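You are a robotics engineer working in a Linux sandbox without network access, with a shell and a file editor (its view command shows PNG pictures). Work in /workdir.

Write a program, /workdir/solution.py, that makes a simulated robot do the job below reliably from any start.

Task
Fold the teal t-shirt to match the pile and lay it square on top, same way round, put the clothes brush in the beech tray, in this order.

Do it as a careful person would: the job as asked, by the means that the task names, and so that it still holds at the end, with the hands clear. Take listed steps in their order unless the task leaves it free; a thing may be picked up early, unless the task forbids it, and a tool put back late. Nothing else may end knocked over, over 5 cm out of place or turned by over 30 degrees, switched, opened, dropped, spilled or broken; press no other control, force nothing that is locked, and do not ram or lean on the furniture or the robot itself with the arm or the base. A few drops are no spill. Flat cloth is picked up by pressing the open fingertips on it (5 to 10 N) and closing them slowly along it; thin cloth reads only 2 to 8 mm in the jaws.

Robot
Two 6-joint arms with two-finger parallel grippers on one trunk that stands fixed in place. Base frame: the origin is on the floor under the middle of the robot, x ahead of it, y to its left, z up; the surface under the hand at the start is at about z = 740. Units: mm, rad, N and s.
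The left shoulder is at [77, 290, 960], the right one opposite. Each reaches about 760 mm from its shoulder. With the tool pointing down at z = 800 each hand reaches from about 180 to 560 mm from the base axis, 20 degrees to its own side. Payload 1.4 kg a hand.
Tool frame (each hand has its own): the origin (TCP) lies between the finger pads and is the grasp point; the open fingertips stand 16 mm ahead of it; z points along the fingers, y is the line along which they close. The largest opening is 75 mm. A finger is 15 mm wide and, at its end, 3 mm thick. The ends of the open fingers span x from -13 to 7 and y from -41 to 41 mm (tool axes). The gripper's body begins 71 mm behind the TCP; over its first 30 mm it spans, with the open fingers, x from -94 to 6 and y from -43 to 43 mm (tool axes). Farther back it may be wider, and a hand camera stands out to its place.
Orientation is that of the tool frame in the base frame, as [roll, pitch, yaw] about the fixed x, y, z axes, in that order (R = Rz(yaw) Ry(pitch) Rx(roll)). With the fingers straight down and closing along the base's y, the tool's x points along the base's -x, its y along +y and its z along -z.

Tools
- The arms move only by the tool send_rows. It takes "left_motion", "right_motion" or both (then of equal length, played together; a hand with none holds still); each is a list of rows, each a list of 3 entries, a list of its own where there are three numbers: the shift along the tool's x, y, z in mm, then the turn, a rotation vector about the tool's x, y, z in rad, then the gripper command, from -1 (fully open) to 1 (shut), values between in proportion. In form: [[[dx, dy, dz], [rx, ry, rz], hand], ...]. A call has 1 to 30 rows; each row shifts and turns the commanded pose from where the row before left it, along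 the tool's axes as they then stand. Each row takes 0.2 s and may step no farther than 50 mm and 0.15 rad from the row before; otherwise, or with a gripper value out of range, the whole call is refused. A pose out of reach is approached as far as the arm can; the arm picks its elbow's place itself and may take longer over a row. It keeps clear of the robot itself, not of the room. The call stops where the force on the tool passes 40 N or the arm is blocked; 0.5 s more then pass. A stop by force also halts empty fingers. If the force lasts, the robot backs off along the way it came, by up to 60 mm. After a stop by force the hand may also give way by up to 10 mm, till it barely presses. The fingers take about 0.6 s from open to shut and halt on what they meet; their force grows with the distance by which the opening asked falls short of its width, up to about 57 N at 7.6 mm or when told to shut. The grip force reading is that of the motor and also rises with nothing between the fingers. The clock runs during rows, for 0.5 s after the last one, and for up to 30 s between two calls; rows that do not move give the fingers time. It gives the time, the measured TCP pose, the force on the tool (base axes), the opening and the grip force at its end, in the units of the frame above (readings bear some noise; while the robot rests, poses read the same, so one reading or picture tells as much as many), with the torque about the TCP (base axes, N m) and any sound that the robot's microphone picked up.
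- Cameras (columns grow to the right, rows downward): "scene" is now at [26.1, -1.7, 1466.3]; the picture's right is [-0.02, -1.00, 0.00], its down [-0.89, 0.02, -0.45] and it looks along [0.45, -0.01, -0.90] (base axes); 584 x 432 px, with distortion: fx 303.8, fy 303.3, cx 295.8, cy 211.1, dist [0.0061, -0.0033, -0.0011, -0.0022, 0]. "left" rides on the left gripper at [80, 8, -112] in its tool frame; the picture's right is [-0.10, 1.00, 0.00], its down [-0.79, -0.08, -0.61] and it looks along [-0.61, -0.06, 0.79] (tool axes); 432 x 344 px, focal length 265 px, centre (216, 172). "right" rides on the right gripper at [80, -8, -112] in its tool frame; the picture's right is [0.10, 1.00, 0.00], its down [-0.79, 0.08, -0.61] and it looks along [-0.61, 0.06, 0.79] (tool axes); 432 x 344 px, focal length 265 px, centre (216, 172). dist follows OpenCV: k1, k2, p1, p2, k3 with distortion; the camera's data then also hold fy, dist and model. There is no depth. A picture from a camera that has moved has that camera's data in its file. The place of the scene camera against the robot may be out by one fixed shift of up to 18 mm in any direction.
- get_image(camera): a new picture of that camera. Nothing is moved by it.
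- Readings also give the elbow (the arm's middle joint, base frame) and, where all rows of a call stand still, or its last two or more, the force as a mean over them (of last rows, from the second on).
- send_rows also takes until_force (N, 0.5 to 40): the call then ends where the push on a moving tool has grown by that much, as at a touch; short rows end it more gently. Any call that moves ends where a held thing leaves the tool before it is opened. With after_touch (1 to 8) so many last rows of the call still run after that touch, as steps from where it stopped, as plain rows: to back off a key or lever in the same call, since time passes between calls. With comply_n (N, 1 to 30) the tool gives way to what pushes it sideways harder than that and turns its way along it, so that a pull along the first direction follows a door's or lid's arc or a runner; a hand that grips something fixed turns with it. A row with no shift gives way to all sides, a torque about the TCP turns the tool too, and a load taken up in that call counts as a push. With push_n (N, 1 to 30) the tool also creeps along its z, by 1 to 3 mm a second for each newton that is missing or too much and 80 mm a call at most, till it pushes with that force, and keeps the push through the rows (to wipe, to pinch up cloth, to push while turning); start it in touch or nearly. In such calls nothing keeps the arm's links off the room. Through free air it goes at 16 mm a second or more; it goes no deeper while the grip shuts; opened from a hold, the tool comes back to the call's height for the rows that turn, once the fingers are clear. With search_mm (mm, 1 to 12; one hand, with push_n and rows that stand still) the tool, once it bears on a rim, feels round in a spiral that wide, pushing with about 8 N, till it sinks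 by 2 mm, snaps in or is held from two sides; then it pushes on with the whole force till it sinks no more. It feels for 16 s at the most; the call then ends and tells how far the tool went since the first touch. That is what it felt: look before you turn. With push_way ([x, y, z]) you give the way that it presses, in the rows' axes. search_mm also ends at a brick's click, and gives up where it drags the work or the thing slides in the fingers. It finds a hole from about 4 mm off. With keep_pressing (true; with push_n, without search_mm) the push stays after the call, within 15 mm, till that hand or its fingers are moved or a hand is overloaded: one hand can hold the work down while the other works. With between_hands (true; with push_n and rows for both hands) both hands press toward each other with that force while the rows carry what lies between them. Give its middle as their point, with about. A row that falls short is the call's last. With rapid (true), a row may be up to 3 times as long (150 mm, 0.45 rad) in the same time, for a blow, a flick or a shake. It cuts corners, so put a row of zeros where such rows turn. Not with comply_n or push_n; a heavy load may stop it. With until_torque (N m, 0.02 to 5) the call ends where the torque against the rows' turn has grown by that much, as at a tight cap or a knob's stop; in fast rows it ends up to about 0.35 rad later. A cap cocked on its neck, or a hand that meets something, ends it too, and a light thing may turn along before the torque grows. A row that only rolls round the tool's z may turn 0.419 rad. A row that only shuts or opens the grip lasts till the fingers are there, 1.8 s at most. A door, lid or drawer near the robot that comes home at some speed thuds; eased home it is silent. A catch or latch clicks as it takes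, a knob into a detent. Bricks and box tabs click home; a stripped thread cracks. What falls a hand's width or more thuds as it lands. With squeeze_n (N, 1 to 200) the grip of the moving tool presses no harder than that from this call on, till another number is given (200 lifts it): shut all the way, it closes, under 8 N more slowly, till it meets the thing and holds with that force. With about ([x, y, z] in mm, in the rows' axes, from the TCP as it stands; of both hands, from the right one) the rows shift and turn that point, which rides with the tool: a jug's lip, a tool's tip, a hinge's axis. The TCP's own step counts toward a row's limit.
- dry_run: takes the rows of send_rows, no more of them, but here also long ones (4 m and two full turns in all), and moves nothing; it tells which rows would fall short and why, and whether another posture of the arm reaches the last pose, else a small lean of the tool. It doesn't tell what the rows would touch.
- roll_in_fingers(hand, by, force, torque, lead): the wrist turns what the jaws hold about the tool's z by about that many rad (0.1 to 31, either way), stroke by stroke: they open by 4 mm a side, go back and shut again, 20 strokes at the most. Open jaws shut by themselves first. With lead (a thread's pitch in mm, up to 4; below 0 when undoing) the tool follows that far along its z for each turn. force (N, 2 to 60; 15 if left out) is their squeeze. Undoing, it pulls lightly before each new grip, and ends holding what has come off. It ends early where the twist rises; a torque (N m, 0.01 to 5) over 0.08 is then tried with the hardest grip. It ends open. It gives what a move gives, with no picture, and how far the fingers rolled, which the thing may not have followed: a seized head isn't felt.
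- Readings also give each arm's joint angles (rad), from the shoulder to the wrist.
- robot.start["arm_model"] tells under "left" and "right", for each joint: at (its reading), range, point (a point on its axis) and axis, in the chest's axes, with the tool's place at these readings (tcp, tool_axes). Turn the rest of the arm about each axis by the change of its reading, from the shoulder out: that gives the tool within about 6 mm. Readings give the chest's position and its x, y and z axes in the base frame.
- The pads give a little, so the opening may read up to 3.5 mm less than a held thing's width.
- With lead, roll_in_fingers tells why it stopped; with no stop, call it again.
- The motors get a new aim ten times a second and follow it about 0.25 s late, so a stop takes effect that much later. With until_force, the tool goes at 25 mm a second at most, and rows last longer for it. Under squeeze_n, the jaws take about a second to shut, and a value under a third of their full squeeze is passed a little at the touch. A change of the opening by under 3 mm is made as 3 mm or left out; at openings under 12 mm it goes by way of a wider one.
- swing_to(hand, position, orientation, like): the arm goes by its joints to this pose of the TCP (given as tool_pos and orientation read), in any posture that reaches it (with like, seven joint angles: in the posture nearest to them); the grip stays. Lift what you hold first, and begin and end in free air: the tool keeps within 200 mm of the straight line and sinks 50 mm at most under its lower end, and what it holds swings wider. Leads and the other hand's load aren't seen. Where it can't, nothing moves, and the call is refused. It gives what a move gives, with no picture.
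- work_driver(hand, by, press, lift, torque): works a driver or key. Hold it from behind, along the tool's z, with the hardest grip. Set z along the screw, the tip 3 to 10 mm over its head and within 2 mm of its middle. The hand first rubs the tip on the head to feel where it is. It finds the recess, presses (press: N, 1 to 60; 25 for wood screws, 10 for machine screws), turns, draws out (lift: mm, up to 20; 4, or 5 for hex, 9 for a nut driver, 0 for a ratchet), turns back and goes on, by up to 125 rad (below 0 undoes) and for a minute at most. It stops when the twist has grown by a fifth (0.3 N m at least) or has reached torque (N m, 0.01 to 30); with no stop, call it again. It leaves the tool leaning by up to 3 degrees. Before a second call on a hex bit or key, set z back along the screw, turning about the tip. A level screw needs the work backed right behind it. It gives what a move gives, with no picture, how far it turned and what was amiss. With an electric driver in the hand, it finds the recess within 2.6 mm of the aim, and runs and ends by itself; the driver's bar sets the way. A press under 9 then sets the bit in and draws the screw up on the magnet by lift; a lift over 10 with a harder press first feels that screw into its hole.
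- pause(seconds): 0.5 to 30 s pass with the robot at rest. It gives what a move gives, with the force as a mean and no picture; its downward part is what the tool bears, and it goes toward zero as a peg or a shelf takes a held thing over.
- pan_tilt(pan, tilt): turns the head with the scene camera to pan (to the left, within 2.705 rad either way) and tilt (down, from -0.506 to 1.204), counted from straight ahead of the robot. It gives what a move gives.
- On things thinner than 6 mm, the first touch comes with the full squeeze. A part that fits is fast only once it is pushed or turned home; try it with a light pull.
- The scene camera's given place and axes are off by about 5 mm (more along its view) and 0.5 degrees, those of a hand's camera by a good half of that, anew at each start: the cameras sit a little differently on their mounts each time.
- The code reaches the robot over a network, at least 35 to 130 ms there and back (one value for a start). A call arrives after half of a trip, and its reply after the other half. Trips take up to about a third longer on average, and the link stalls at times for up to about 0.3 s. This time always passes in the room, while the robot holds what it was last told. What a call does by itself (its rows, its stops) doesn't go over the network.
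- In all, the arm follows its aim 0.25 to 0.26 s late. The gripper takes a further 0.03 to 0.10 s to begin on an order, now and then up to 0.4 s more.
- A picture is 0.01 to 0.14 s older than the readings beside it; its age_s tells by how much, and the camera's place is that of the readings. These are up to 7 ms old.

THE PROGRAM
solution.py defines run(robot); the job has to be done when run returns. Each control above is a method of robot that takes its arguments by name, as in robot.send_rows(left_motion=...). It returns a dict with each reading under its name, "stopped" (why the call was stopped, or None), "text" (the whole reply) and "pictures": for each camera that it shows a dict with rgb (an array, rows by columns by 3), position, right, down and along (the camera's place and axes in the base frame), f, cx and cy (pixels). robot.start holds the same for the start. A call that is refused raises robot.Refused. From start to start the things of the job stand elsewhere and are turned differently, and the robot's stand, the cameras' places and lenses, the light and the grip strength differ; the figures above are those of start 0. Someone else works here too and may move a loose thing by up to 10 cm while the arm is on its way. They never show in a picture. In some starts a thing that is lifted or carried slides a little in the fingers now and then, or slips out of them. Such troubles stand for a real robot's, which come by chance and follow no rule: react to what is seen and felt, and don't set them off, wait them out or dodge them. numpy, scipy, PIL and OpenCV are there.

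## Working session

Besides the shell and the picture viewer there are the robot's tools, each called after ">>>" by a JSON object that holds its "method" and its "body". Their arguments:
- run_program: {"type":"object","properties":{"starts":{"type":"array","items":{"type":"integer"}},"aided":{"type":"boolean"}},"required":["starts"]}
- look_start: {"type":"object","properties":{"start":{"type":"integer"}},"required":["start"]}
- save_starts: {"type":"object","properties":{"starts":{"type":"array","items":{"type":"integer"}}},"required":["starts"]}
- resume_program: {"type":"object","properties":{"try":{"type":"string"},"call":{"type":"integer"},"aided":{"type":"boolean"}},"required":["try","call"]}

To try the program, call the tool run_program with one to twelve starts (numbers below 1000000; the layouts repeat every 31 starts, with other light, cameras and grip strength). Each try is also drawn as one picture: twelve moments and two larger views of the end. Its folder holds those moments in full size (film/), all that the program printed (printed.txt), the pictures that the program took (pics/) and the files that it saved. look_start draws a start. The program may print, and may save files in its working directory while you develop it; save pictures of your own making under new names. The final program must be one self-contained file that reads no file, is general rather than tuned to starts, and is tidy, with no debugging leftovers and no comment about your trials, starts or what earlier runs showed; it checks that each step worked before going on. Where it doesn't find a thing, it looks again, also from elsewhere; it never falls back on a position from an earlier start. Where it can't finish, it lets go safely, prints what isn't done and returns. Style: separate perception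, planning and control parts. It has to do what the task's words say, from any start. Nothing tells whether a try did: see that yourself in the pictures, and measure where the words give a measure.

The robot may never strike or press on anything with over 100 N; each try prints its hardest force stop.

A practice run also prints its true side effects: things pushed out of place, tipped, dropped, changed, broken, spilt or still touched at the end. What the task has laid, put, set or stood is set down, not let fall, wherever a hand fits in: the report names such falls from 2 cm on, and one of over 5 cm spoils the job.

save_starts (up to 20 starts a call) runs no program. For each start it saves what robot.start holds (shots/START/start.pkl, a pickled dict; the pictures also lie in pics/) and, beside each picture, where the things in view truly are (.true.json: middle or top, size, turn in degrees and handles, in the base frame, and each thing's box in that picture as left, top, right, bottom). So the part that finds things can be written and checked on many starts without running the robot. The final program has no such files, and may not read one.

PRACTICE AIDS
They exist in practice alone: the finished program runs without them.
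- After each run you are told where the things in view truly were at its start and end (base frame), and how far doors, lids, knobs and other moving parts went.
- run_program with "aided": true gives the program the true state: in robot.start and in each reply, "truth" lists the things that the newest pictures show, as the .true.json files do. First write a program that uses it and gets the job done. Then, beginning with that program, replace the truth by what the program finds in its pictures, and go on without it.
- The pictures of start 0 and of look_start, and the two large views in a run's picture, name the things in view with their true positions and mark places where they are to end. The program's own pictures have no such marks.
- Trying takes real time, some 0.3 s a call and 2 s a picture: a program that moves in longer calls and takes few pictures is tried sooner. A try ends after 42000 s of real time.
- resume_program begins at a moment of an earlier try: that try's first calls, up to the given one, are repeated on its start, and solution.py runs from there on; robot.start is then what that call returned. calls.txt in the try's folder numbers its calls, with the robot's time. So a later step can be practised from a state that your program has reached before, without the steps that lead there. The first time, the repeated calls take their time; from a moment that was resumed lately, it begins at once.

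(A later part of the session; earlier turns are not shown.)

View /workdir/v/a.png

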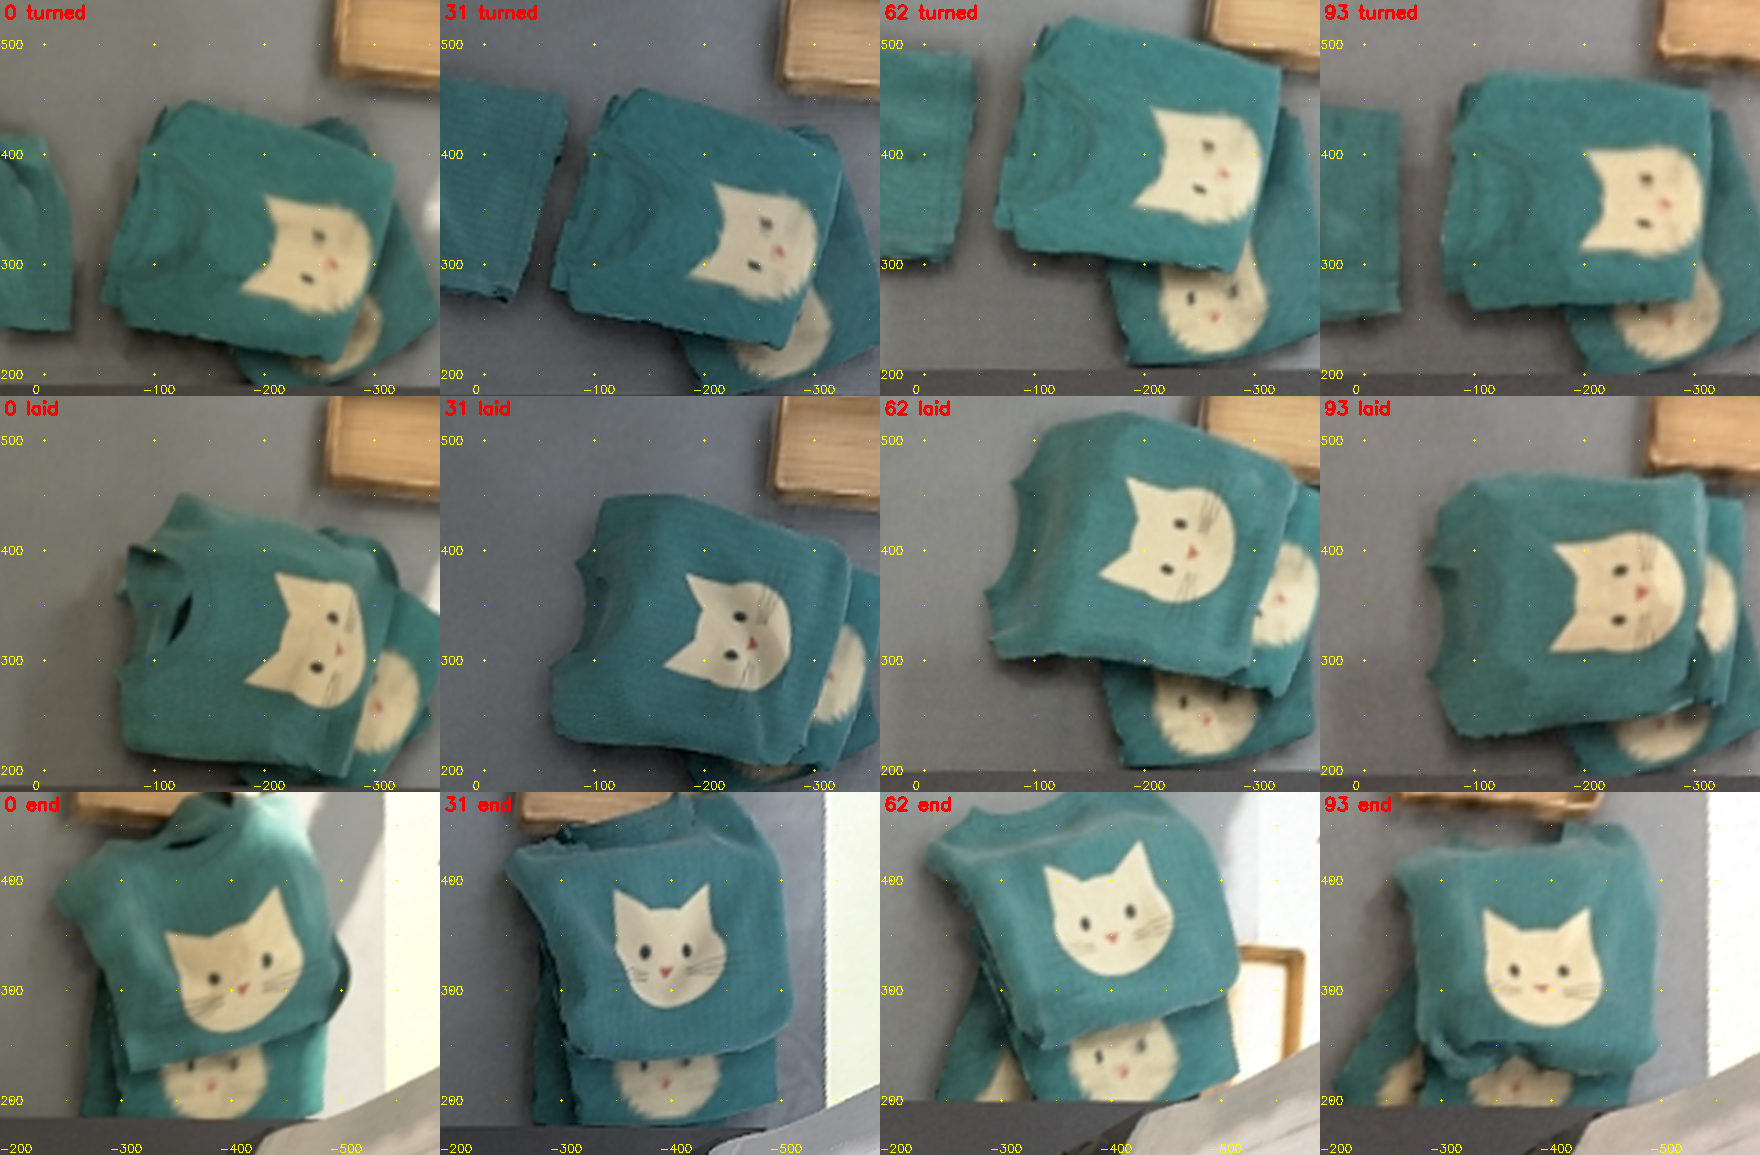

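```bash
cd /workdir && ls dev src tools runs | head -120
```

```text
dev:
ctl0.py
ctl1.py
e1.py
e10.py
e11.py
e12.py
e13.py
e14.py
e15.py
e2.py
e3.py
e4.py
e5.py
e6.py
e7.py
e8.py
e9.py
g1.py
g2.py
g3.py
g4.py
jp.py
kin.py
kin2.py
log.py
steps.py
var.py

runs:
002_start1
003_start0
005_start0
005_start31
005_start62
005_start93
006_start0
006_start124
006_start155
006_start186
006_start217
006_start31
006_start62
006_start93
007_start0
007_start124
007_start155
007_start186
007_start217
007_start248
007_start279
007_start31
007_start62
007_start93
008_start0
008_start124
008_start155
008_start186
008_start217
008_start248
008_start31
008_start62
008_start93
009_start0
009_start124
009_start155
009_start31
009_start62
009_start93
010_start0
010_start124
010_start155
010_start31
010_start62
010_start93
011_start0
011_start31
012_start0
012_start31
013_start0
013_start124
013_start155
013_start31
013_start62
013_start93
014_start0
014_start124
014_start155
014_start31
014_start62
014_start93
015_start0
015_start124
015_start155
015_start186
015_start217
015_start31
015_start62
015_start93
016_start0
016_start124
016_start155
016_start31
016_start62
016_start93
017_start0
017_start124
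017_start155
017_start186
017_start217
017_start31
017_start62
017_start93
018_start0
018_start31
018_start62
018_start93
019_start0
019_start31
019_start62
```

```bash
cd /workdir && cat src/a_head.py src/c_kin.py src/e_ctl.py
```

```text
"""Folds the teal t-shirt, lays it on the pile, then puts the clothes brush in the tray.

Lengths are in mm and angles in degrees, in the robot's base frame, unless a name says otherwise.
"""
import math
from dataclasses import dataclass, field

import cv2
import numpy as np
from scipy.optimize import least_squares
from scipy.spatial.transform import Rotation

HANDS = ("left", "right")
SIDE = {"left": 1.0, "right": -1.0}
UP = np.array([0.0, 0.0, 1.0])
TABLE_Z = 740.0


class Trouble(Exception):
    """A step has not worked."""


def norm(v):
    return float(np.linalg.norm(v))


def unit(v):
    return np.asarray(v, float) / max(norm(v), 1e-9)


def way(angle):
    """The level unit vector of a heading."""
    return np.array([math.cos(math.radians(angle)), math.sin(math.radians(angle))])


def heading(v):
    return math.degrees(math.atan2(v[1], v[0]))


def wrap(angle, period=360.0):
    return (angle + period / 2) % period - period / 2


def at(xy, z):
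    return np.array([xy[0], xy[1], z], float)


def turn(rotvec):
    return cv2.Rodrigues(np.asarray(rotvec, float))[0]


def rotvec_of(axes):
    return Rotation.from_matrix(axes).as_rotvec()


# ---------------------------------------------------------------------------------------------
# Planning: the arms' geometry
# ---------------------------------------------------------------------------------------------

FINGERTIP = np.array([-3.0, 0.0, 16.0])
WRIST = np.array([-44.0, 0.0, -166.3])
UPPER_ARM, FOREARM, WRIST_LINK, SHOULDER_Z = 264.0, 252.2, 74.0, 960.0
JOINT_GIVE = np.array([1.0, 1.0, 0.6, 5.0, 4.6, 4.6]) / 80e3  # rad per N mm
PLATE_CORNER = np.array([152.0, 402.0, 908.0])  # the plate that carries the arms: x, |y|, z
# Spheres round a hand, in tool axes (x, y, z, radius): camera, body, wrist.
HAND_HULL = np.array([[90, 0, -125, 24], [0, 40, -77, 7], [0, -40, -77, 7], [-92, 41, -78, 8], [-92, -41, -78, 8],
                      [-72, 0, -92, 24], [35, 0, -115, 16], [-44, 0, -125, 36], [-44, 0, -178, 40]], float)


def arm_base(hand):
    return np.array([60.0, 300.0 * SIDE[hand]])


def tool_axes(yaw=0.0, lean=0.0, toward=None):
    """Fingers down, closing square to the heading yaw, their tips leaning toward a heading (yaw if left out)."""
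    upright = turn(UP * math.radians(yaw)) @ np.diag([-1.0, 1.0, -1.0])
    hinge = at(way((yaw if toward is None else toward) - 90), 0)
    return turn(hinge * math.radians(lean)) @ upright


class Arm:
    """An arm's posture for a given place of its fingertips and given tool axes (joint angles in rad)."""

    def __init__(self, hand, tip, axes):
        self.tip, self.axes = tip, axes
        self.tcp = tip - axes @ FINGERTIP
        self.wrist = self.tcp + axes @ WRIST
        self.base = at(arm_base(hand), SHOULDER_Z)
        ahead = at(unit((self.wrist - self.base)[:2]), 0)
        self.hinge = np.array([-ahead[1], ahead[0], 0.0])
        pitch = math.atan2(axes[:, 2] @ ahead, axes[2, 2]) % (2 * math.pi)
        self.cuff = self.wrist - WRIST_LINK * (ahead * math.sin(pitch) + UP * math.cos(pitch))
        self.shoulder = self.base + 20.0 * ahead
        span = self.cuff - self.shoulder
        self.stretch = norm(span)
        bend = math.acos(min(1, max(-1, (self.stretch ** 2 - UPPER_ARM ** 2 - FOREARM ** 2) / (2 * UPPER_ARM * FOREARM))))
        self.lift = math.atan2(span @ ahead, span[2]) - math.atan2(FOREARM * math.sin(bend), UPPER_ARM + FOREARM * math.cos(bend))
        self.bend = bend + 0.24
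        self.nod = pitch - self.lift - self.bend
        self.sway = math.asin(min(1, max(-1, axes[:, 2] @ self.hinge)))
        unrolled = ahead * math.cos(pitch) - UP * math.sin(pitch)
        self.roll = math.atan2(-unrolled @ axes[:, 1], unrolled @ axes[:, 0])
        self.elbow = self.shoulder + UPPER_ARM * (ahead * math.sin(self.lift) + UP * math.cos(self.lift))
        self.wrist_motor = self.wrist - 66.0 * unrolled
        self.hull = self.tcp + HAND_HULL[:, :3] @ axes.T

    def strain(self, floor=TABLE_Z):
        """By how much each joint limit, and the room to the floor and to the robot's plate, is overstepped."""
        joints = [(self.stretch - 510) / 150, self.lift - 2.0, self.bend - 2.85, abs(self.nod) - 1.48,
                  abs(self.sway) - 1.3, abs(self.roll) - 2.0]
        beyond = self.hull.copy()
        beyond[:, 1] = np.abs(beyond[:, 1])
        beyond -= PLATE_CORNER
        to_plate = np.linalg.norm(np.maximum(beyond, 0), axis=1) + np.minimum(beyond.max(1), 0)
        radii = HAND_HULL[:, 3]
        return np.maximum(np.concatenate([joints, (floor + 5 + radii - self.hull[:, 2]) / 120, (radii + 22 - to_plate) / 120]), 0)

    def spheres(self):
        links = [self.shoulder + t * (self.elbow - self.shoulder) for t in (0, 0.25, 0.5, 0.75)]
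        links += [self.elbow + t * (self.cuff - self.elbow) for t in (0, 0.25, 0.5, 0.75, 1)]
        fingers = [self.tcp, self.tcp + self.axes @ np.array([-16.0, 0.0, -32.0])]
        radii = [52, 52, 52, 52, 66, 34, 34, 34, 53, 37, 16, 30]
        return np.vstack([self.hull, links, self.wrist_motor, fingers]), np.concatenate([HAND_HULL[:, 3], radii])

    def gaps_to(self, other):
        (a, radii_a), (b, radii_b) = self.spheres(), other.spheres()
        return (np.linalg.norm(a[:, None] - b, axis=2) - radii_b).min(1) - radii_a

    def give(self, force):
        """The shift and turn by which the soft joints yield to a force on the fingertips."""
        pivots = np.array([self.base, self.shoulder, self.elbow, self.cuff, self.wrist, self.wrist])
        hinges = np.array([UP, self.hinge, self.hinge, self.hinge, unit(np.cross(self.hinge, self.wrist - self.cuff)), self.axes[:, 2]])
        levers = np.cross(hinges, self.tip - pivots)
        angles = JOINT_GIVE * (levers @ force)
        return angles @ levers, angles @ hinges


def settle(tips, wishes, free=None, floor=TABLE_Z, other=None, level=False):
    """The tool axes nearest to the wished ones that the arms can take up, and the strain that is left.

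    Turning about the direction free costs less. other is the posture of an arm that holds still.
    With level, a hand's two fingertips stay at the same height.
    """
    hands = list(tips)
    tips = {h: at(tips[h], max(tips[h][2], floor)) for h in hands}
    weight = np.eye(3) if free is None else np.eye(3) - 0.6 * np.outer(free, free)

    def strains(turns):
        arms = [Arm(h, tips[h], turn(r) @ wishes[h]) for h, r in zip(hands, turns.reshape(-1, 3))]
        parts = [arm.strain(floor) for arm in arms]
        parts += [[level * arm.axes[2, 1]] for arm in arms]
        arms += [other] if other else []
        if len(arms) == 2:
            parts.append(np.maximum(25 - arms[0].gaps_to(arms[1]), 0) / 200)
        return np.concatenate(parts)

    def costs(turns):
        return np.concatenate([(turns.reshape(-1, 3) @ weight).ravel(), 15 * strains(turns)])

    def lean_out(h):
        hinge = at(way(heading(tips[h][:2] - arm_base(h)) - 90), 0)
        return min((hinge * a for a in np.arange(-0.4, 1.9, 0.1)),
                   key=lambda r: math.hypot(norm(r), 15 * norm(Arm(h, tips[h], turn(r) @ wishes[h]).strain(floor))))

    turns = np.zeros(3 * len(hands))
    if np.abs(strains(turns)).max() > 0.01:
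        first = np.concatenate([lean_out(h) for h in hands])
        turns = first + least_squares(lambda r: costs(first + r), turns, bounds=(-0.7, 0.7), x_scale=0.1, max_nfev=40, ftol=1e-3).x
    return {h: turn(r) @ wishes[h] for h, r in zip(hands, turns.reshape(-1, 3))}, np.abs(strains(turns)).max()


@dataclass
class Stop:
    """A point on the hands' way: fingertip places, wished tool axes and openings, each by hand.

    What is left out stays as it was. The way there is made in steps of at most pace mm, in rows rows at least.
    loads are the forces (N) that the fingertips are to bear there.
    """
    tips: dict
    axes: dict = field(default_factory=dict)
    opening: float = None
    pace: float = 30.0
    rows: int = 1
    free: np.ndarray = None
    floor: float = TABLE_Z
    loads: dict = field(default_factory=dict)


# ---------------------------------------------------------------------------------------------
# Control: moving the arms
# ---------------------------------------------------------------------------------------------

FULL_OPENING = 75.0


class Hands:
    """Plays ways on the robot and keeps track of what each hand was last told."""

    def __init__(self, robot):
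        self.robot = robot
        self.reply = robot.start
        self.squeeze = 50.0
        self.told = {h: self.pose(h) for h in HANDS}
        self.aim = dict(self.told)
        self.jaws = {h: 0.0 if self.grip_force(h) > 5 else min(self.opening(h), FULL_OPENING) for h in HANDS}

    def pose(self, hand):
        axes = Rotation.from_euler("xyz", self.reply[hand + "_orientation"]).as_matrix()
        return np.array(self.reply[hand + "_tool_pos"], float) + axes @ FINGERTIP, axes

    def tip(self, hand):
        return self.pose(hand)[0]

    def opening(self, hand):
        return self.reply[hand + "_opening"]

    def grip_force(self, hand):
        return self.reply[hand + "_grasp_force"]

    def move(self, *stops):
        """Takes the hands through the stops."""
        hands = [h for h in HANDS if any(h in stop.tips for stop in stops)]
        course = [{h: (*self.told[h], self.jaws[h]) for h in hands}]
        for stop in stops:
            course += self.leg(course[-1], stop)
        course, setbacks = course[1:], 0
        while course:
            size = math.ceil(len(course) / math.ceil(len(course) / 30))
            part, course = course[:size], course[size:]
            if not self.send(part):
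                setbacks += 1
                course = self.rejoin(part, course, setbacks)

    def leg(self, start, stop):
        """The poses, row by row, that lead from start to a stop."""
        other = next((Arm(h, *self.aim[h]) for h in HANDS if h not in stop.tips), None)
        wishes = {h: stop.axes.get(h, self.aim[h][1]) for h in stop.tips}
        axes, self.strain = settle(stop.tips, wishes, stop.free, stop.floor, other)
        end = dict(start)
        for h, tip in stop.tips.items():
            self.aim[h] = (np.array(tip, float), axes[h])
            shift, twist = Arm(h, *self.aim[h]).give(stop.loads.get(h, np.zeros(3)))
            end[h] = (tip - shift, turn(-twist) @ axes[h], start[h][2] if stop.opening is None else stop.opening)
        poses = [start]
        for pose in self.between(start, end, stop.pace, stop.rows):
            if min(pose[h][0][2] for h in stop.tips) > stop.floor + 8:
                eased, _ = settle({h: pose[h][0] for h in stop.tips}, {h: pose[h][1] for h in stop.tips}, stop.free, stop.floor, other)
                pose.update({h: (pose[h][0], eased[h], pose[h][2]) for h in eased})
            poses += self.between(poses[-1], pose, 49, 1, 0.148)
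        return poses[1:]

    @staticmethod
    def between(start, end, pace, rows, turn_pace=0.12):
        turns = {h: rotvec_of(start[h][1].T @ end[h][1]) for h in start}
        for h in start:
            travel = norm(end[h][0] - start[h][0]) + 17 * norm(turns[h])
            rows = max(rows, math.ceil(travel / pace), math.ceil(norm(turns[h]) / turn_pace))
        return [{h: (start[h][0] + t * (end[h][0] - start[h][0]), start[h][1] @ turn(t * turns[h]),
                     start[h][2] + t * (end[h][2] - start[h][2])) for h in start} for t in np.arange(1, rows + 1) / rows]

    def send(self, poses):
        """One call of rows. Tells whether they were all played in full."""
        motion = {}
        for h in poses[0]:
            rows = []
            for tip, axes, jaws in (pose[h] for pose in poses):
                last_tip, last_axes = self.told[h]
                shift = last_axes.T @ (tip - axes @ FINGERTIP - last_tip) + FINGERTIP
                grip = float(np.clip(1 - 2 * jaws / FULL_OPENING, -1, 1))
                rows.append([shift.tolist(), rotvec_of(last_axes.T @ axes).tolist(), grip])
                self.told[h], self.jaws[h] = (tip, axes), jaws
            motion[h + "_motion"] = rows
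        self.reply = self.robot.send_rows(squeeze_n=self.squeeze, **motion)
        short = [h for h in poses[0] if self.reply["stopped"] or h + " hand out of reach" in self.reply["text"]]
        for h in short:
            self.told[h] = self.pose(h)
        return not short

    def rejoin(self, part, rest, setbacks):
        """After a call that fell short: the poses that lead from where the hands are on along their way."""
        here = {h: (*self.told[h], self.jaws[h]) for h in part[0]}
        gaps = [max(norm(here[h][0] - pose[h][0]) for h in here) for pose in part]
        if setbacks > 3 or min(gaps) > 60 or "blocked" in (self.reply["stopped"] or ""):
            self.aim.update({h: self.pose(h) for h in here})
            raise Trouble("an arm could not follow its way")
        if self.reply["stopped"]:
            rest = part[min(int(np.argmin(gaps)) + 1, len(part) - 1):] + rest
        return self.between(here, rest[0], 30, 1) + rest[1:] if rest else []

    def pinch(self, places, axes, opening, top=TABLE_Z, clear=18.0, press=6.0):
        """Presses the open fingertips on the cloth at the places and closes them along it."""
        places = {h: places[h] + axes[h][:2, 0] * np.clip(30 * axes[h][2, 0], -7, 7) for h in places}

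        def over(height, offsets=None):
            return {h: at(places[h] + (offsets[h] if offsets else 0), top + height) for h in places}

        self.move(Stop(over(clear + 45), axes, opening, pace=48), Stop(over(clear), axes, pace=18))
        trim = {h: np.clip(0.6 * (places[h] - self.tip(h)[:2]), -6, 6) for h in places}
        firm, light = ({h: part * press * UP for h in places} for part in (1.0, 0.8))
        self.move(Stop(over(4, trim), axes, pace=6), Stop(over(3, trim), axes, pace=8, loads=light),
                  Stop(over(-1, trim), axes, 15, rows=math.ceil((opening - 15) / 6), loads=firm),
                  Stop(over(0, trim), axes, 0, loads=firm), Stop(over(3, trim), axes, rows=3, loads=light))
```

```bash
cd /workdir && cat dev/log.py dev/g1.py dev/g2.py dev/g3.py dev/g4.py dev/e15.py
```

```text
import time, builtins, os
_LOG = open("log.txt", "w") if os.getcwd() != "/workdir" else None
VARIANT_F = {303.8: 0, 285.2: 1, 287.4: 2, 233.2: 3, 235.1: 4, 303.0: 5, 262.6: 6, 267.3: 7, 288.2: 8, 285.3: 9, 263.4: 10, 294.4: 11}
_T0 = time.time()
_N = [0]
TRUTH = {}


def log(*a):
    builtins.print(*a, file=_LOG, flush=True)


def variant(robot):
    f = robot.start["pictures"]["scene"]["f"] if "scene" in robot.start.get("pictures", {}) else robot.get_image(camera="scene")["pictures"]["scene"]["f"]
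    return VARIANT_F.get(f, 0)


def _send(self, poses, old=Hands.send):
    import traceback
    ok = old(self, poses)
    _N[0] += 1
    L = self.reply
    tag = ">".join(f.name for f in traceback.extract_stack()[-4:-1] if f.name not in ("move", "run", "<module>"))
    log(f"#{_N[0]} {tag} t={L['time_s']} wall={time.time()-_T0:.0f}", L['stopped'] or "")
    for h in poses[0]:
        p, R = self.pose(h)
        log(f"    {h[0]} tip={p.round()} err={np.round(p-poses[-1][h][0])} rot={np.degrees(norm(rotvec_of(R @ poses[-1][h][1].T))):.0f} z={R[:,2].round(2)} y={R[:,1].round(2)} F={np.round(L[h+'_ft_force'])} op={L[h+'_opening']} gf={L[h+'_grasp_force']:.0f}")
    extra = [l for l in L["text"].split("\n") if not l.startswith(("time_s", "left_", "right_", "left joints", "right joints", "chest", "head", "stops so far"))]
    if extra:
        log("   TEXT", extra)
    return ok


def _leg(self, start, stop, old=Hands.leg):
    out = old(self, start, stop)
    if self.strain > 0.03:
        log("   !! strain", round(self.strain, 2), {h: np.round(p).tolist() for h, p in stop.tips.items()})
    return out


Hands.send, Hands.leg = _send, _leg


def pic(c, cam="scene", tag=""):
    r = c.robot.get_image(camera=cam)
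    _N[0] += 1
    T = r.get("truth", [])
    log(f"#{_N[0]} pic {cam} {tag}")
    for t in T if isinstance(T, list) else T.get("things", []):
        TRUTH[t["name"] + ("2" if t["name"].startswith("folded") and t["centre"][2] < 760 else "")] = t
        if t["name"].startswith("folded") and cam == "scene":
            log("   truth pile", t["centre"], t["yaw"] + 90)
        if t["name"] == "teal t-shirt" and cam == "scene":
            I = lambda v: np.array(v).astype(int).tolist()
            log("   truth c", I(t["centre"]), "own", I(t["own_corners"]), "neck", I(t["neck"]), "top", t["top_z"], "open", t["lies_open"], "cor", I(np.array(t["corners"])[:, :2]))
    return r["pictures"][cam]


def park(c):
    up = {h: np.array([max(c.aim[h][0][0], 270), c.aim[h][0][1], max(c.aim[h][0][2], 870)]) for h in HANDS}
    c.move(Stop(up, pace=45), Stop(dict(left=at((320, 400), 930), right=at((320, -380), 930)), dict(left=tool_axes(20), right=tool_axes(-15)), pace=48))


def bar(mid, th, L, z):
    e = way(th) * L / 2
    return {"left": at(np.array(mid) + e, z), "right": at(np.array(mid) - e, z)}


def level(hand, xy, yaw, lean=0):
    return settle({hand: at(xy, 742)}, {hand: tool_axes(yaw, lean)}, at(way(yaw + 90), 0), level=True)[0]


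def japan(c, hem, th, zrev=925, L=432, back=165, taper=0):
    p = np.array([222., 119])
    c.pinch({"right": p}, level("right", p, 5), 38)
    c.move(Stop({"right": at((240, 115), 775)}, pace=15), Stop({"right": at((265, 95), 790)}, {"right": tool_axes(15, 35, 80)}))
    p = np.array([559., 92])
    c.pinch({"left": p}, level("left", p, 0), 38)
    mid, d = hem + way(th) * L / 2, way(th - 90)
    A = lambda l, r: dict(left=l, right=r)
    K = lambda s, z, a, **k: Stop(bar(mid + s * d, th, L, z), A(tool_axes(th - 5, a, th - 90), tool_axes(th + 5, a, th - 90)), free=at(way(th), 0), **k)
    c.move(Stop({"left": at(p, 800)}, pace=20),
           Stop(bar((425, 90), 15, 360, 840), A(tool_axes(15, 15, 0), tool_axes(25, 30, 60))),
           Stop(bar((420, 110), 42, 405, 940), A(tool_axes(40, 20, 0), tool_axes(45, 20, 30))),
           Stop(bar((np.array([420, 110]) + mid + 65 * d) / 2, (42 + th) / 2 + 4, L - 4, 1060), A(tool_axes(th / 2 + 20, 35, 0), tool_axes(th / 2 + 35, 30, 0))),
           K(back - 100, 1140, 45), K(back - 160, 1150, 45, pace=15))
    sr = back + 15 + 1011 - zrev
    c.move(K(back - 135, 1110, 42, pace=15), K(back + 15, 1011, 35, pace=22), K(sr, zrev, 35, pace=22))
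    c.move(K(sr / 2, (zrev + 755) / 2 + 15, 30, pace=20), K(25, 772, 20, pace=20), K(0, 752, 20, pace=10))
    c.move(K(-3, 758, 20, opening=30, rows=3), K(-25, 778, 15, pace=10), K(-20, 830, 5))
    park(c)
    global FAKE
    FAKE = [at(hem + a * way(th) + b * d, 742) for a in (-18, 445) for b in (0, 210)]
    pic(c, tag="strip")




from scipy.interpolate import PchipInterpolator
PILE = np.array([306., -395])


def curve(K, keys, step=22, **k):
    keys = np.array(keys, float)
    s = np.r_[0, np.cumsum(np.linalg.norm(np.diff(keys, axis=0) * [1, 1, 1, 2], axis=1))]
    return [K(*p, pace=49, **k) for p in PchipInterpolator(s, keys)(np.linspace(0, s[-1], int(s[-1] / step) + 2)[1:])]


def away(c):
    c.move(Stop(dict(left=at((320, 400), 930), right=at((300, -480), 960)), dict(left=tool_axes(20), right=tool_axes(-35)), pace=48))


def grab(c, mid, th, span, opening=46, press=7, taut=2, top=744):
    P = {h: p[:2] for h, p in bar(mid, th + 90, span, 0).items()}
    R0, bad = settle({k: at(P[k], 745) for k in P}, dict(left=tool_axes(th - 90, 10), right=tool_axes(th - 75, 10)), at(way(th), 0), level=True)
    c.pinch(P, R0, opening, top=top, clear=26, press=press)
    a, b = c.tip("left")[:2], c.tip("right")[:2]
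    L = norm(a - b) + taut

    def K(x, y, z, phi, L=L, **k):
        Z = turn(UP * math.radians(phi - th))
        return Stop(bar((x, y), phi + 90, L, z), {h: Z @ R0[h] for h in HANDS}, free=at(way(phi - 90), 0), **k)

    return K, (a + b) / 2, L


def rect(th):
    Q = np.array(TRUTH["teal t-shirt"]["corners"])[:, :2]
    u, d = way(th), way(th - 90)
    Q = Q[np.argsort(Q @ u)]
    return [q[np.argsort(q @ d)] for q in (Q[:2], Q[2:])]


def brush_away(c):
    B = lambda xy, z, o=None, **k: Stop({"left": at(xy, z)}, {"left": tool_axes(24)}, o, **k)
    c.move(B((303, 333), 820, 75), B((303, 333), 752, pace=15))
    try:
        c.move(B((303, 333), 752, 0), B((303, 333), 752, rows=5), B((303, 333), 765, pace=15), B((260, 560), 765), B((260, 560), 752, pace=12))
    except Trouble:
        pass
    p = c.tip("left")[:2]
    c.move(B(p, 755, 75), B(p, 850), B((320, 400), 930))


def brush_away(c):
    B = lambda xy, z, o=None, **k: Stop({"left": at(xy, z)}, {"left": tool_axes(24)}, o, **k)
    c.move(B((303, 333), 820, 75), B((303, 333), 752, pace=15))
    try:
        c.move(B((303, 333), 752, 0), B((303, 333), 752, rows=5), B((303, 333), 765, pace=15), B((260, 560), 765), B((260, 560), 752, pace=12))
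    except Trouble:
        pass
    p = c.tip("left")[:2]
    c.move(B(p, 755, 75), B(p, 850), B((320, 400), 930))


def slay(c, E, th, zrev=905, L=270):
    P = dict(left=np.array([537., 118]), right=np.array([508., -83]))
    R0, _ = settle({k: at(P[k], 742) for k in P}, dict(left=tool_axes(-5), right=tool_axes(-5)), at(way(90), 0), level=True)
    c.pinch(P, R0, 38)
    u = way(th)
    K = lambda s, z, a=0, t=th, L=L, **k: Stop(bar(E - s * u, t + 90, L, z), {h: tool_axes(t, a) for h in HANDS}, free=at(way(t + 90), 0), **k)
    m = (P["left"] + P["right"]) / 2
    M = lambda xy, z, t, L, a, **k: Stop(bar(xy, t + 90, L, z), {h: tool_axes(t, a) for h in HANDS}, free=at(way(t + 90), 0), **k)
    sr = 1158 - zrev
    c.move(Stop({h: at(P[h], 790) for h in P}, pace=20), M(m + (-20, 10), 880, 0, L - 25, 15), M((m + E) / 2, 1040, th / 2, L, 30), K(-55, 1195, 45), K(-55, 1195, 45, rows=3))
    c.move(K(-45, 1165, 42, pace=15), K(110, 1030, 20, pace=24), K(sr, zrev, 0, pace=22))
    c.move(K(sr / 2, (zrev + 755) / 2 + 15, 0, pace=20), K(25, 772, 5, pace=20), K(0, 752, 10, pace=10))
    c.move(K(-3, 758, 10, opening=30, rows=3), K(-20, 778, 10, pace=10), K(-20, 830, 10))
    park(c)
    global FAKE
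    FAKE = [at(E + a * u + b * way(th + 90), 742) for a in (-190, 30) for b in (-180, 180)]
    pic(c, tag="half")


def push(c, a, b, yaw=0):
    side = np.sign(b[1] - a[1])
    n = way(yaw + 90 * side)
    S = lambda xy, z, lean, **k: Stop({"right": at(xy, z)}, {"right": tool_axes(yaw - 90 * side, lean, yaw + 90 * side)}, 75, **k)
    l0, l1 = (-14, 0) if side > 0 else (10, 10)
    c.move(S(a - 150 * n, 870, l0, pace=48), S(a - 150 * n, 775, l0, pace=30), S(a - 150 * n, 752, l0, pace=8))
    c.move(S(a - 115 * n, 751, l1, pace=10), S(a - 60 * n, 751, 10, pace=12), S(b - 116 * n, 751, 10, pace=16))
    c.move(S(b - 145 * n, 755, 10, pace=15), S(b - 150 * n, 880, 5, pace=40))


def wrap_on(c, E, th, pile, opening=40, press=6, inset=16, v=103, zrev=925, top=781, back=168):
    u, d = way(th), way(th + 90)
    a, b = rect(th)
    sf = np.clip((E - a[0]) @ u - 3, 165, 215)
    log("NOTE fold at", round(sf))
    P = dict(left=E + (28 - inset) * u + v * d, right=E - (sf - 17) * u + v * d)
    R0, _ = settle({k: at(P[k], 742) for k in P}, dict(left=tool_axes(th), right=tool_axes(th + 5)), at(d, 0), level=True)
    c.pinch(P, R0, opening, top=743, clear=26, press=press)
    p, q = c.tip("left")[:2], c.tip("right")[:2]
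    m, L = (p + q) / 2, norm(p - q) + 3
    mid = pile + (-122 + 17 + L / 2, 103)
    dz = top - 740
    M = lambda xy, z, t, a, **k: Stop(bar(xy, t, L, z), {h: tool_axes(t, a, t - 90) for h in HANDS}, free=at(way(t + 90), 0), **k)
    K = lambda s, z, a, **k: M(mid - (0, s), z + dz, 0, a, floor=top, **k)
    c.move(M(m, 790, th, 5, pace=15), M(m - 60 * d, 920, th, 15), M((m + mid) / 2 + (20, 0), 1080, th / 2, 20), K(back - 220, 1140, 20), K(back - 170, 1150, 20, pace=15))
    pic(c, tag="hang")
    sr = back + 15 + 1011 - zrev
    c.move(K(back - 135, 1110, 25, pace=15), K(back + 15, 1011, 30, pace=22), K(sr, zrev, 35, pace=22))
    c.move(K(sr / 2, (zrev + 755) / 2 + 20, 30, pace=20), K(25, 780, 20, pace=20), K(0, 760, 20, pace=10))
    c.move(K(-3, 765, 20, opening=30, rows=3), K(-25, 788, 15, pace=10), K(-30, 850, 5))
    c.move(Stop(dict(left=at((420, 150), 930)), dict(left=tool_axes(0)), pace=48))
    c.move(Stop(dict(left=at((320, 400), 930), right=at((300, -480), 960)), dict(left=tool_axes(20), right=tool_axes(-35)), pace=48))
    pic(c, tag="laid")


def japan(c, hem, th, W=210, taper=0, L=432):
    """hem: middle of the hem edge, th: heading of the strip's axis"""
    p = np.array([222., 119 - taper / 2])
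    c.pinch({"right": p}, level("right", p, 5), 38)
    c.move(Stop({"right": at(p + (18, -4), 775)}, pace=15), Stop({"right": at(p + (43, -24), 790)}, {"right": tool_axes(15, 35, 80)}))
    p = np.array([559., 92 + (W - 210) / 2])
    c.pinch({"left": p}, level("left", p, 0), 38)
    u, d = way(th), way(th - 90)
    end = dict(left=hem + (18 + L) * u - (W / 2 - 3) * d, right=hem + 18 * u - ((W - taper) / 2 - 3) * d)
    w = dict(left=W - 210, right=W - taper - 210)
    mid = (end["left"] + end["right"]) / 2
    A = lambda l, r: dict(left=l, right=r)
    K = lambda s, z, a, f=1, **k: Stop({h: at(end[h] + (s + f * w[h]) * d, z + f * w[h]) for h in HANDS}, A(tool_axes(th - 5, a, th - 90), tool_axes(th + 5, a, th - 90)), free=at(u, 0), **k)
    c.move(Stop({"left": at(p, 800)}, pace=20),
           Stop(bar((425, 90), 15, 360, 840), A(tool_axes(15, 15, 0), tool_axes(25, 30, 60))),
           Stop(bar((420, 110), 42, 405, 940), A(tool_axes(40, 20, 0), tool_axes(45, 20, 30))),
           Stop(bar((np.array([420, 110]) + mid + 65 * d) / 2, (42 + th) / 2 + 4, L - 4, 1060), A(tool_axes(th / 2 + 20, 35, 0), tool_axes(th / 2 + 35, 30, 0))),
           K(72, 1140, 45, 0.5), K(12, 1150, 45, 0.5, pace=15))
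    c.move(K(37, 1110, 42, 0.7, pace=15), K(187, 1011, 35, pace=22), K(273, 925, 35, pace=22))
    c.move(K(136, 855, 30, 0.5, pace=20), K(25, 772, 20, 0, pace=20), K(0, 752, 20, 0, pace=10))
    c.move(K(-3, 758, 20, 0, opening=30, rows=3), K(-15, 780, 10, 0, pace=10), K(-5, 830, 0, 0))
    park(c)
    global FAKE
    FAKE = [at(hem + a * u + b * d, 742) for a in (0, 455) for b in (-105, 105)]
    pic(c, tag="strip")


def flip(c, th, goal, H, uf=220, inset=16, top=781):
    a, b = rect(th)
    th0, th = th, heading(b.mean(0) - a.mean(0))
    u = way(th)
    W = (norm(a[1] - a[0]) + norm(b[1] - b[0])) / 2
    log("NOTE strip", round(th, 1), a.mean(0), round(norm(a[1] - a[0])), round(norm(b[1] - b[0])))
    K, m, L = grab(c, a.mean(0) + uf * u, th, W - 2 * inset, opening=42)
    D = goal - m
    F = lambda t, h: (*(m + t * D), 740 + h, th + t * (th0 - th))
    e = top - 740
    c.move(K(*F(0.01, 25), pace=10), *curve(K, [F(0.01, 25), F(0.2, 0.8 * H), F(0.5, H), F(0.78, max(0.8 * H, e + 32)), F(1, e + 22)], 20))
    c.move(K(*F(1, e + 24), opening=32, rows=3, floor=top), K(*F(1.012, e + 55), L=L + 20, pace=10), K(*F(0.96, e + 95), L=L + 40))
    park(c)
    pic(c, tag="laid")


def push(c, a, b, yaw=0):
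    side = np.sign(b[1] - a[1])
    n = way(yaw + 90 * side)
    S = lambda xy, z, lean, **k: Stop({"right": at(xy, z)}, {"right": tool_axes(yaw - 90 * side, lean, yaw + 90 * side)}, 75, **k)
    l0, l1 = (-14, 2) if side > 0 else (8, 8)
    c.move(S(a - 150 * n, 870, l0, pace=48), S(a - 150 * n, 780, l0, pace=30), S(a - 150 * n, 756, l0, pace=8))
    c.move(S(a - 115 * n, 757, l1, pace=10), S(a - 70 * n, 757, 7, pace=12), S(b - 112 * n, 758, 7, pace=16))
    c.move(S(b - 145 * n, 762, 7, pace=15), S(b - 150 * n, 860, 3, pace=40))


def clamp(c, poses, force=4):
    def S(pose, gap, z, f=0, **k):
        xy, psi = np.array(pose[:2]), pose[2]
        n = way(psi + 90)
        W = dict(left=tool_axes(-90, 35), right=tool_axes(psi, 5, psi + 90))
        tips = {h: at(xy + SIDE[h] * (107.5 + gap + np.abs(at(n, 0) @ W[h]) @ [10, 3, 0]) * n, z) for h in HANDS}
        W.update(settle({"left": tips["left"]}, W, at(n, 0), other=Arm("right", tips["right"], W["right"]))[0])
        return Stop(tips, W, 0, loads={h: SIDE[h] * f * at(n, 0) for h in HANDS}, **k)

    a, b = poses[0], poses[-1]
    c.move(S(a, 22, 850, pace=48), S(a, 22, 780, pace=30), S(a, 22, 756, pace=8))
    P = np.array(poses, float)
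    s = np.r_[0, np.cumsum(np.linalg.norm(np.diff(P, axis=0) * [1, 1, 2], axis=1))]
    Q = PchipInterpolator(s, P)(np.linspace(0, s[-1], int(s[-1] / 14) + 2)[1:])
    c.move(S(a, 0, 756, pace=8), S(a, 0, 756, force, pace=6))
    c.move(*[S(q, 0, 757, force, pace=30) for q in Q])
    c.move(S(b, 0, 757, pace=8), S(b, 18, 760, pace=10), S(b, 25, 860, pace=35))
    park(c)


def pile_pose():
    t = TRUTH["folded teal t-shirt"]
    return np.array([*t["centre"][:2], wrap(t["yaw"] + 90)])


def run(robot):
    v = variant(robot)
    log("variant", v)
    c = Hands(robot)
    cx, psi = [(320, 85), (345, 80), (385, 88), (345, 92)][v % 4]
    work, u = np.array([cx, -175.]), way(psi)
    try:
        park(c)
        brush_away(c)
        japan(c, work + 137 * u - 8 * way(psi - 90), psi - 2, 216, 30)
        push(c, PILE, np.array([312., -255]), -4)
        park(c)
        TRUTH["folded teal t-shirt"] = dict(centre=[312, -255], yaw=-90)
        pic(c, tag="pushed")
        clamp(c, [pile_pose(), (*(work - 40 * u - (10, 0)), psi - 15), (*work, psi)])
        TRUTH["folded teal t-shirt"] = dict(centre=work, yaw=psi - 90)
        pic(c, tag="turned")
        p = pile_pose()
        flip(c, p[2], p[:2] - 108 * way(p[2]), 125)
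        clamp(c, [pile_pose(), (320, -200, 45), (306, -260, 0)])
        TRUTH["folded teal t-shirt"] = dict(centre=[306, -260], yaw=-90)
        pic(c, tag="back")
        push(c, pile_pose()[:2], PILE)
        away(c)
        pic(c, tag="end")
    except Trouble:
        pic(c, tag="abort")
```

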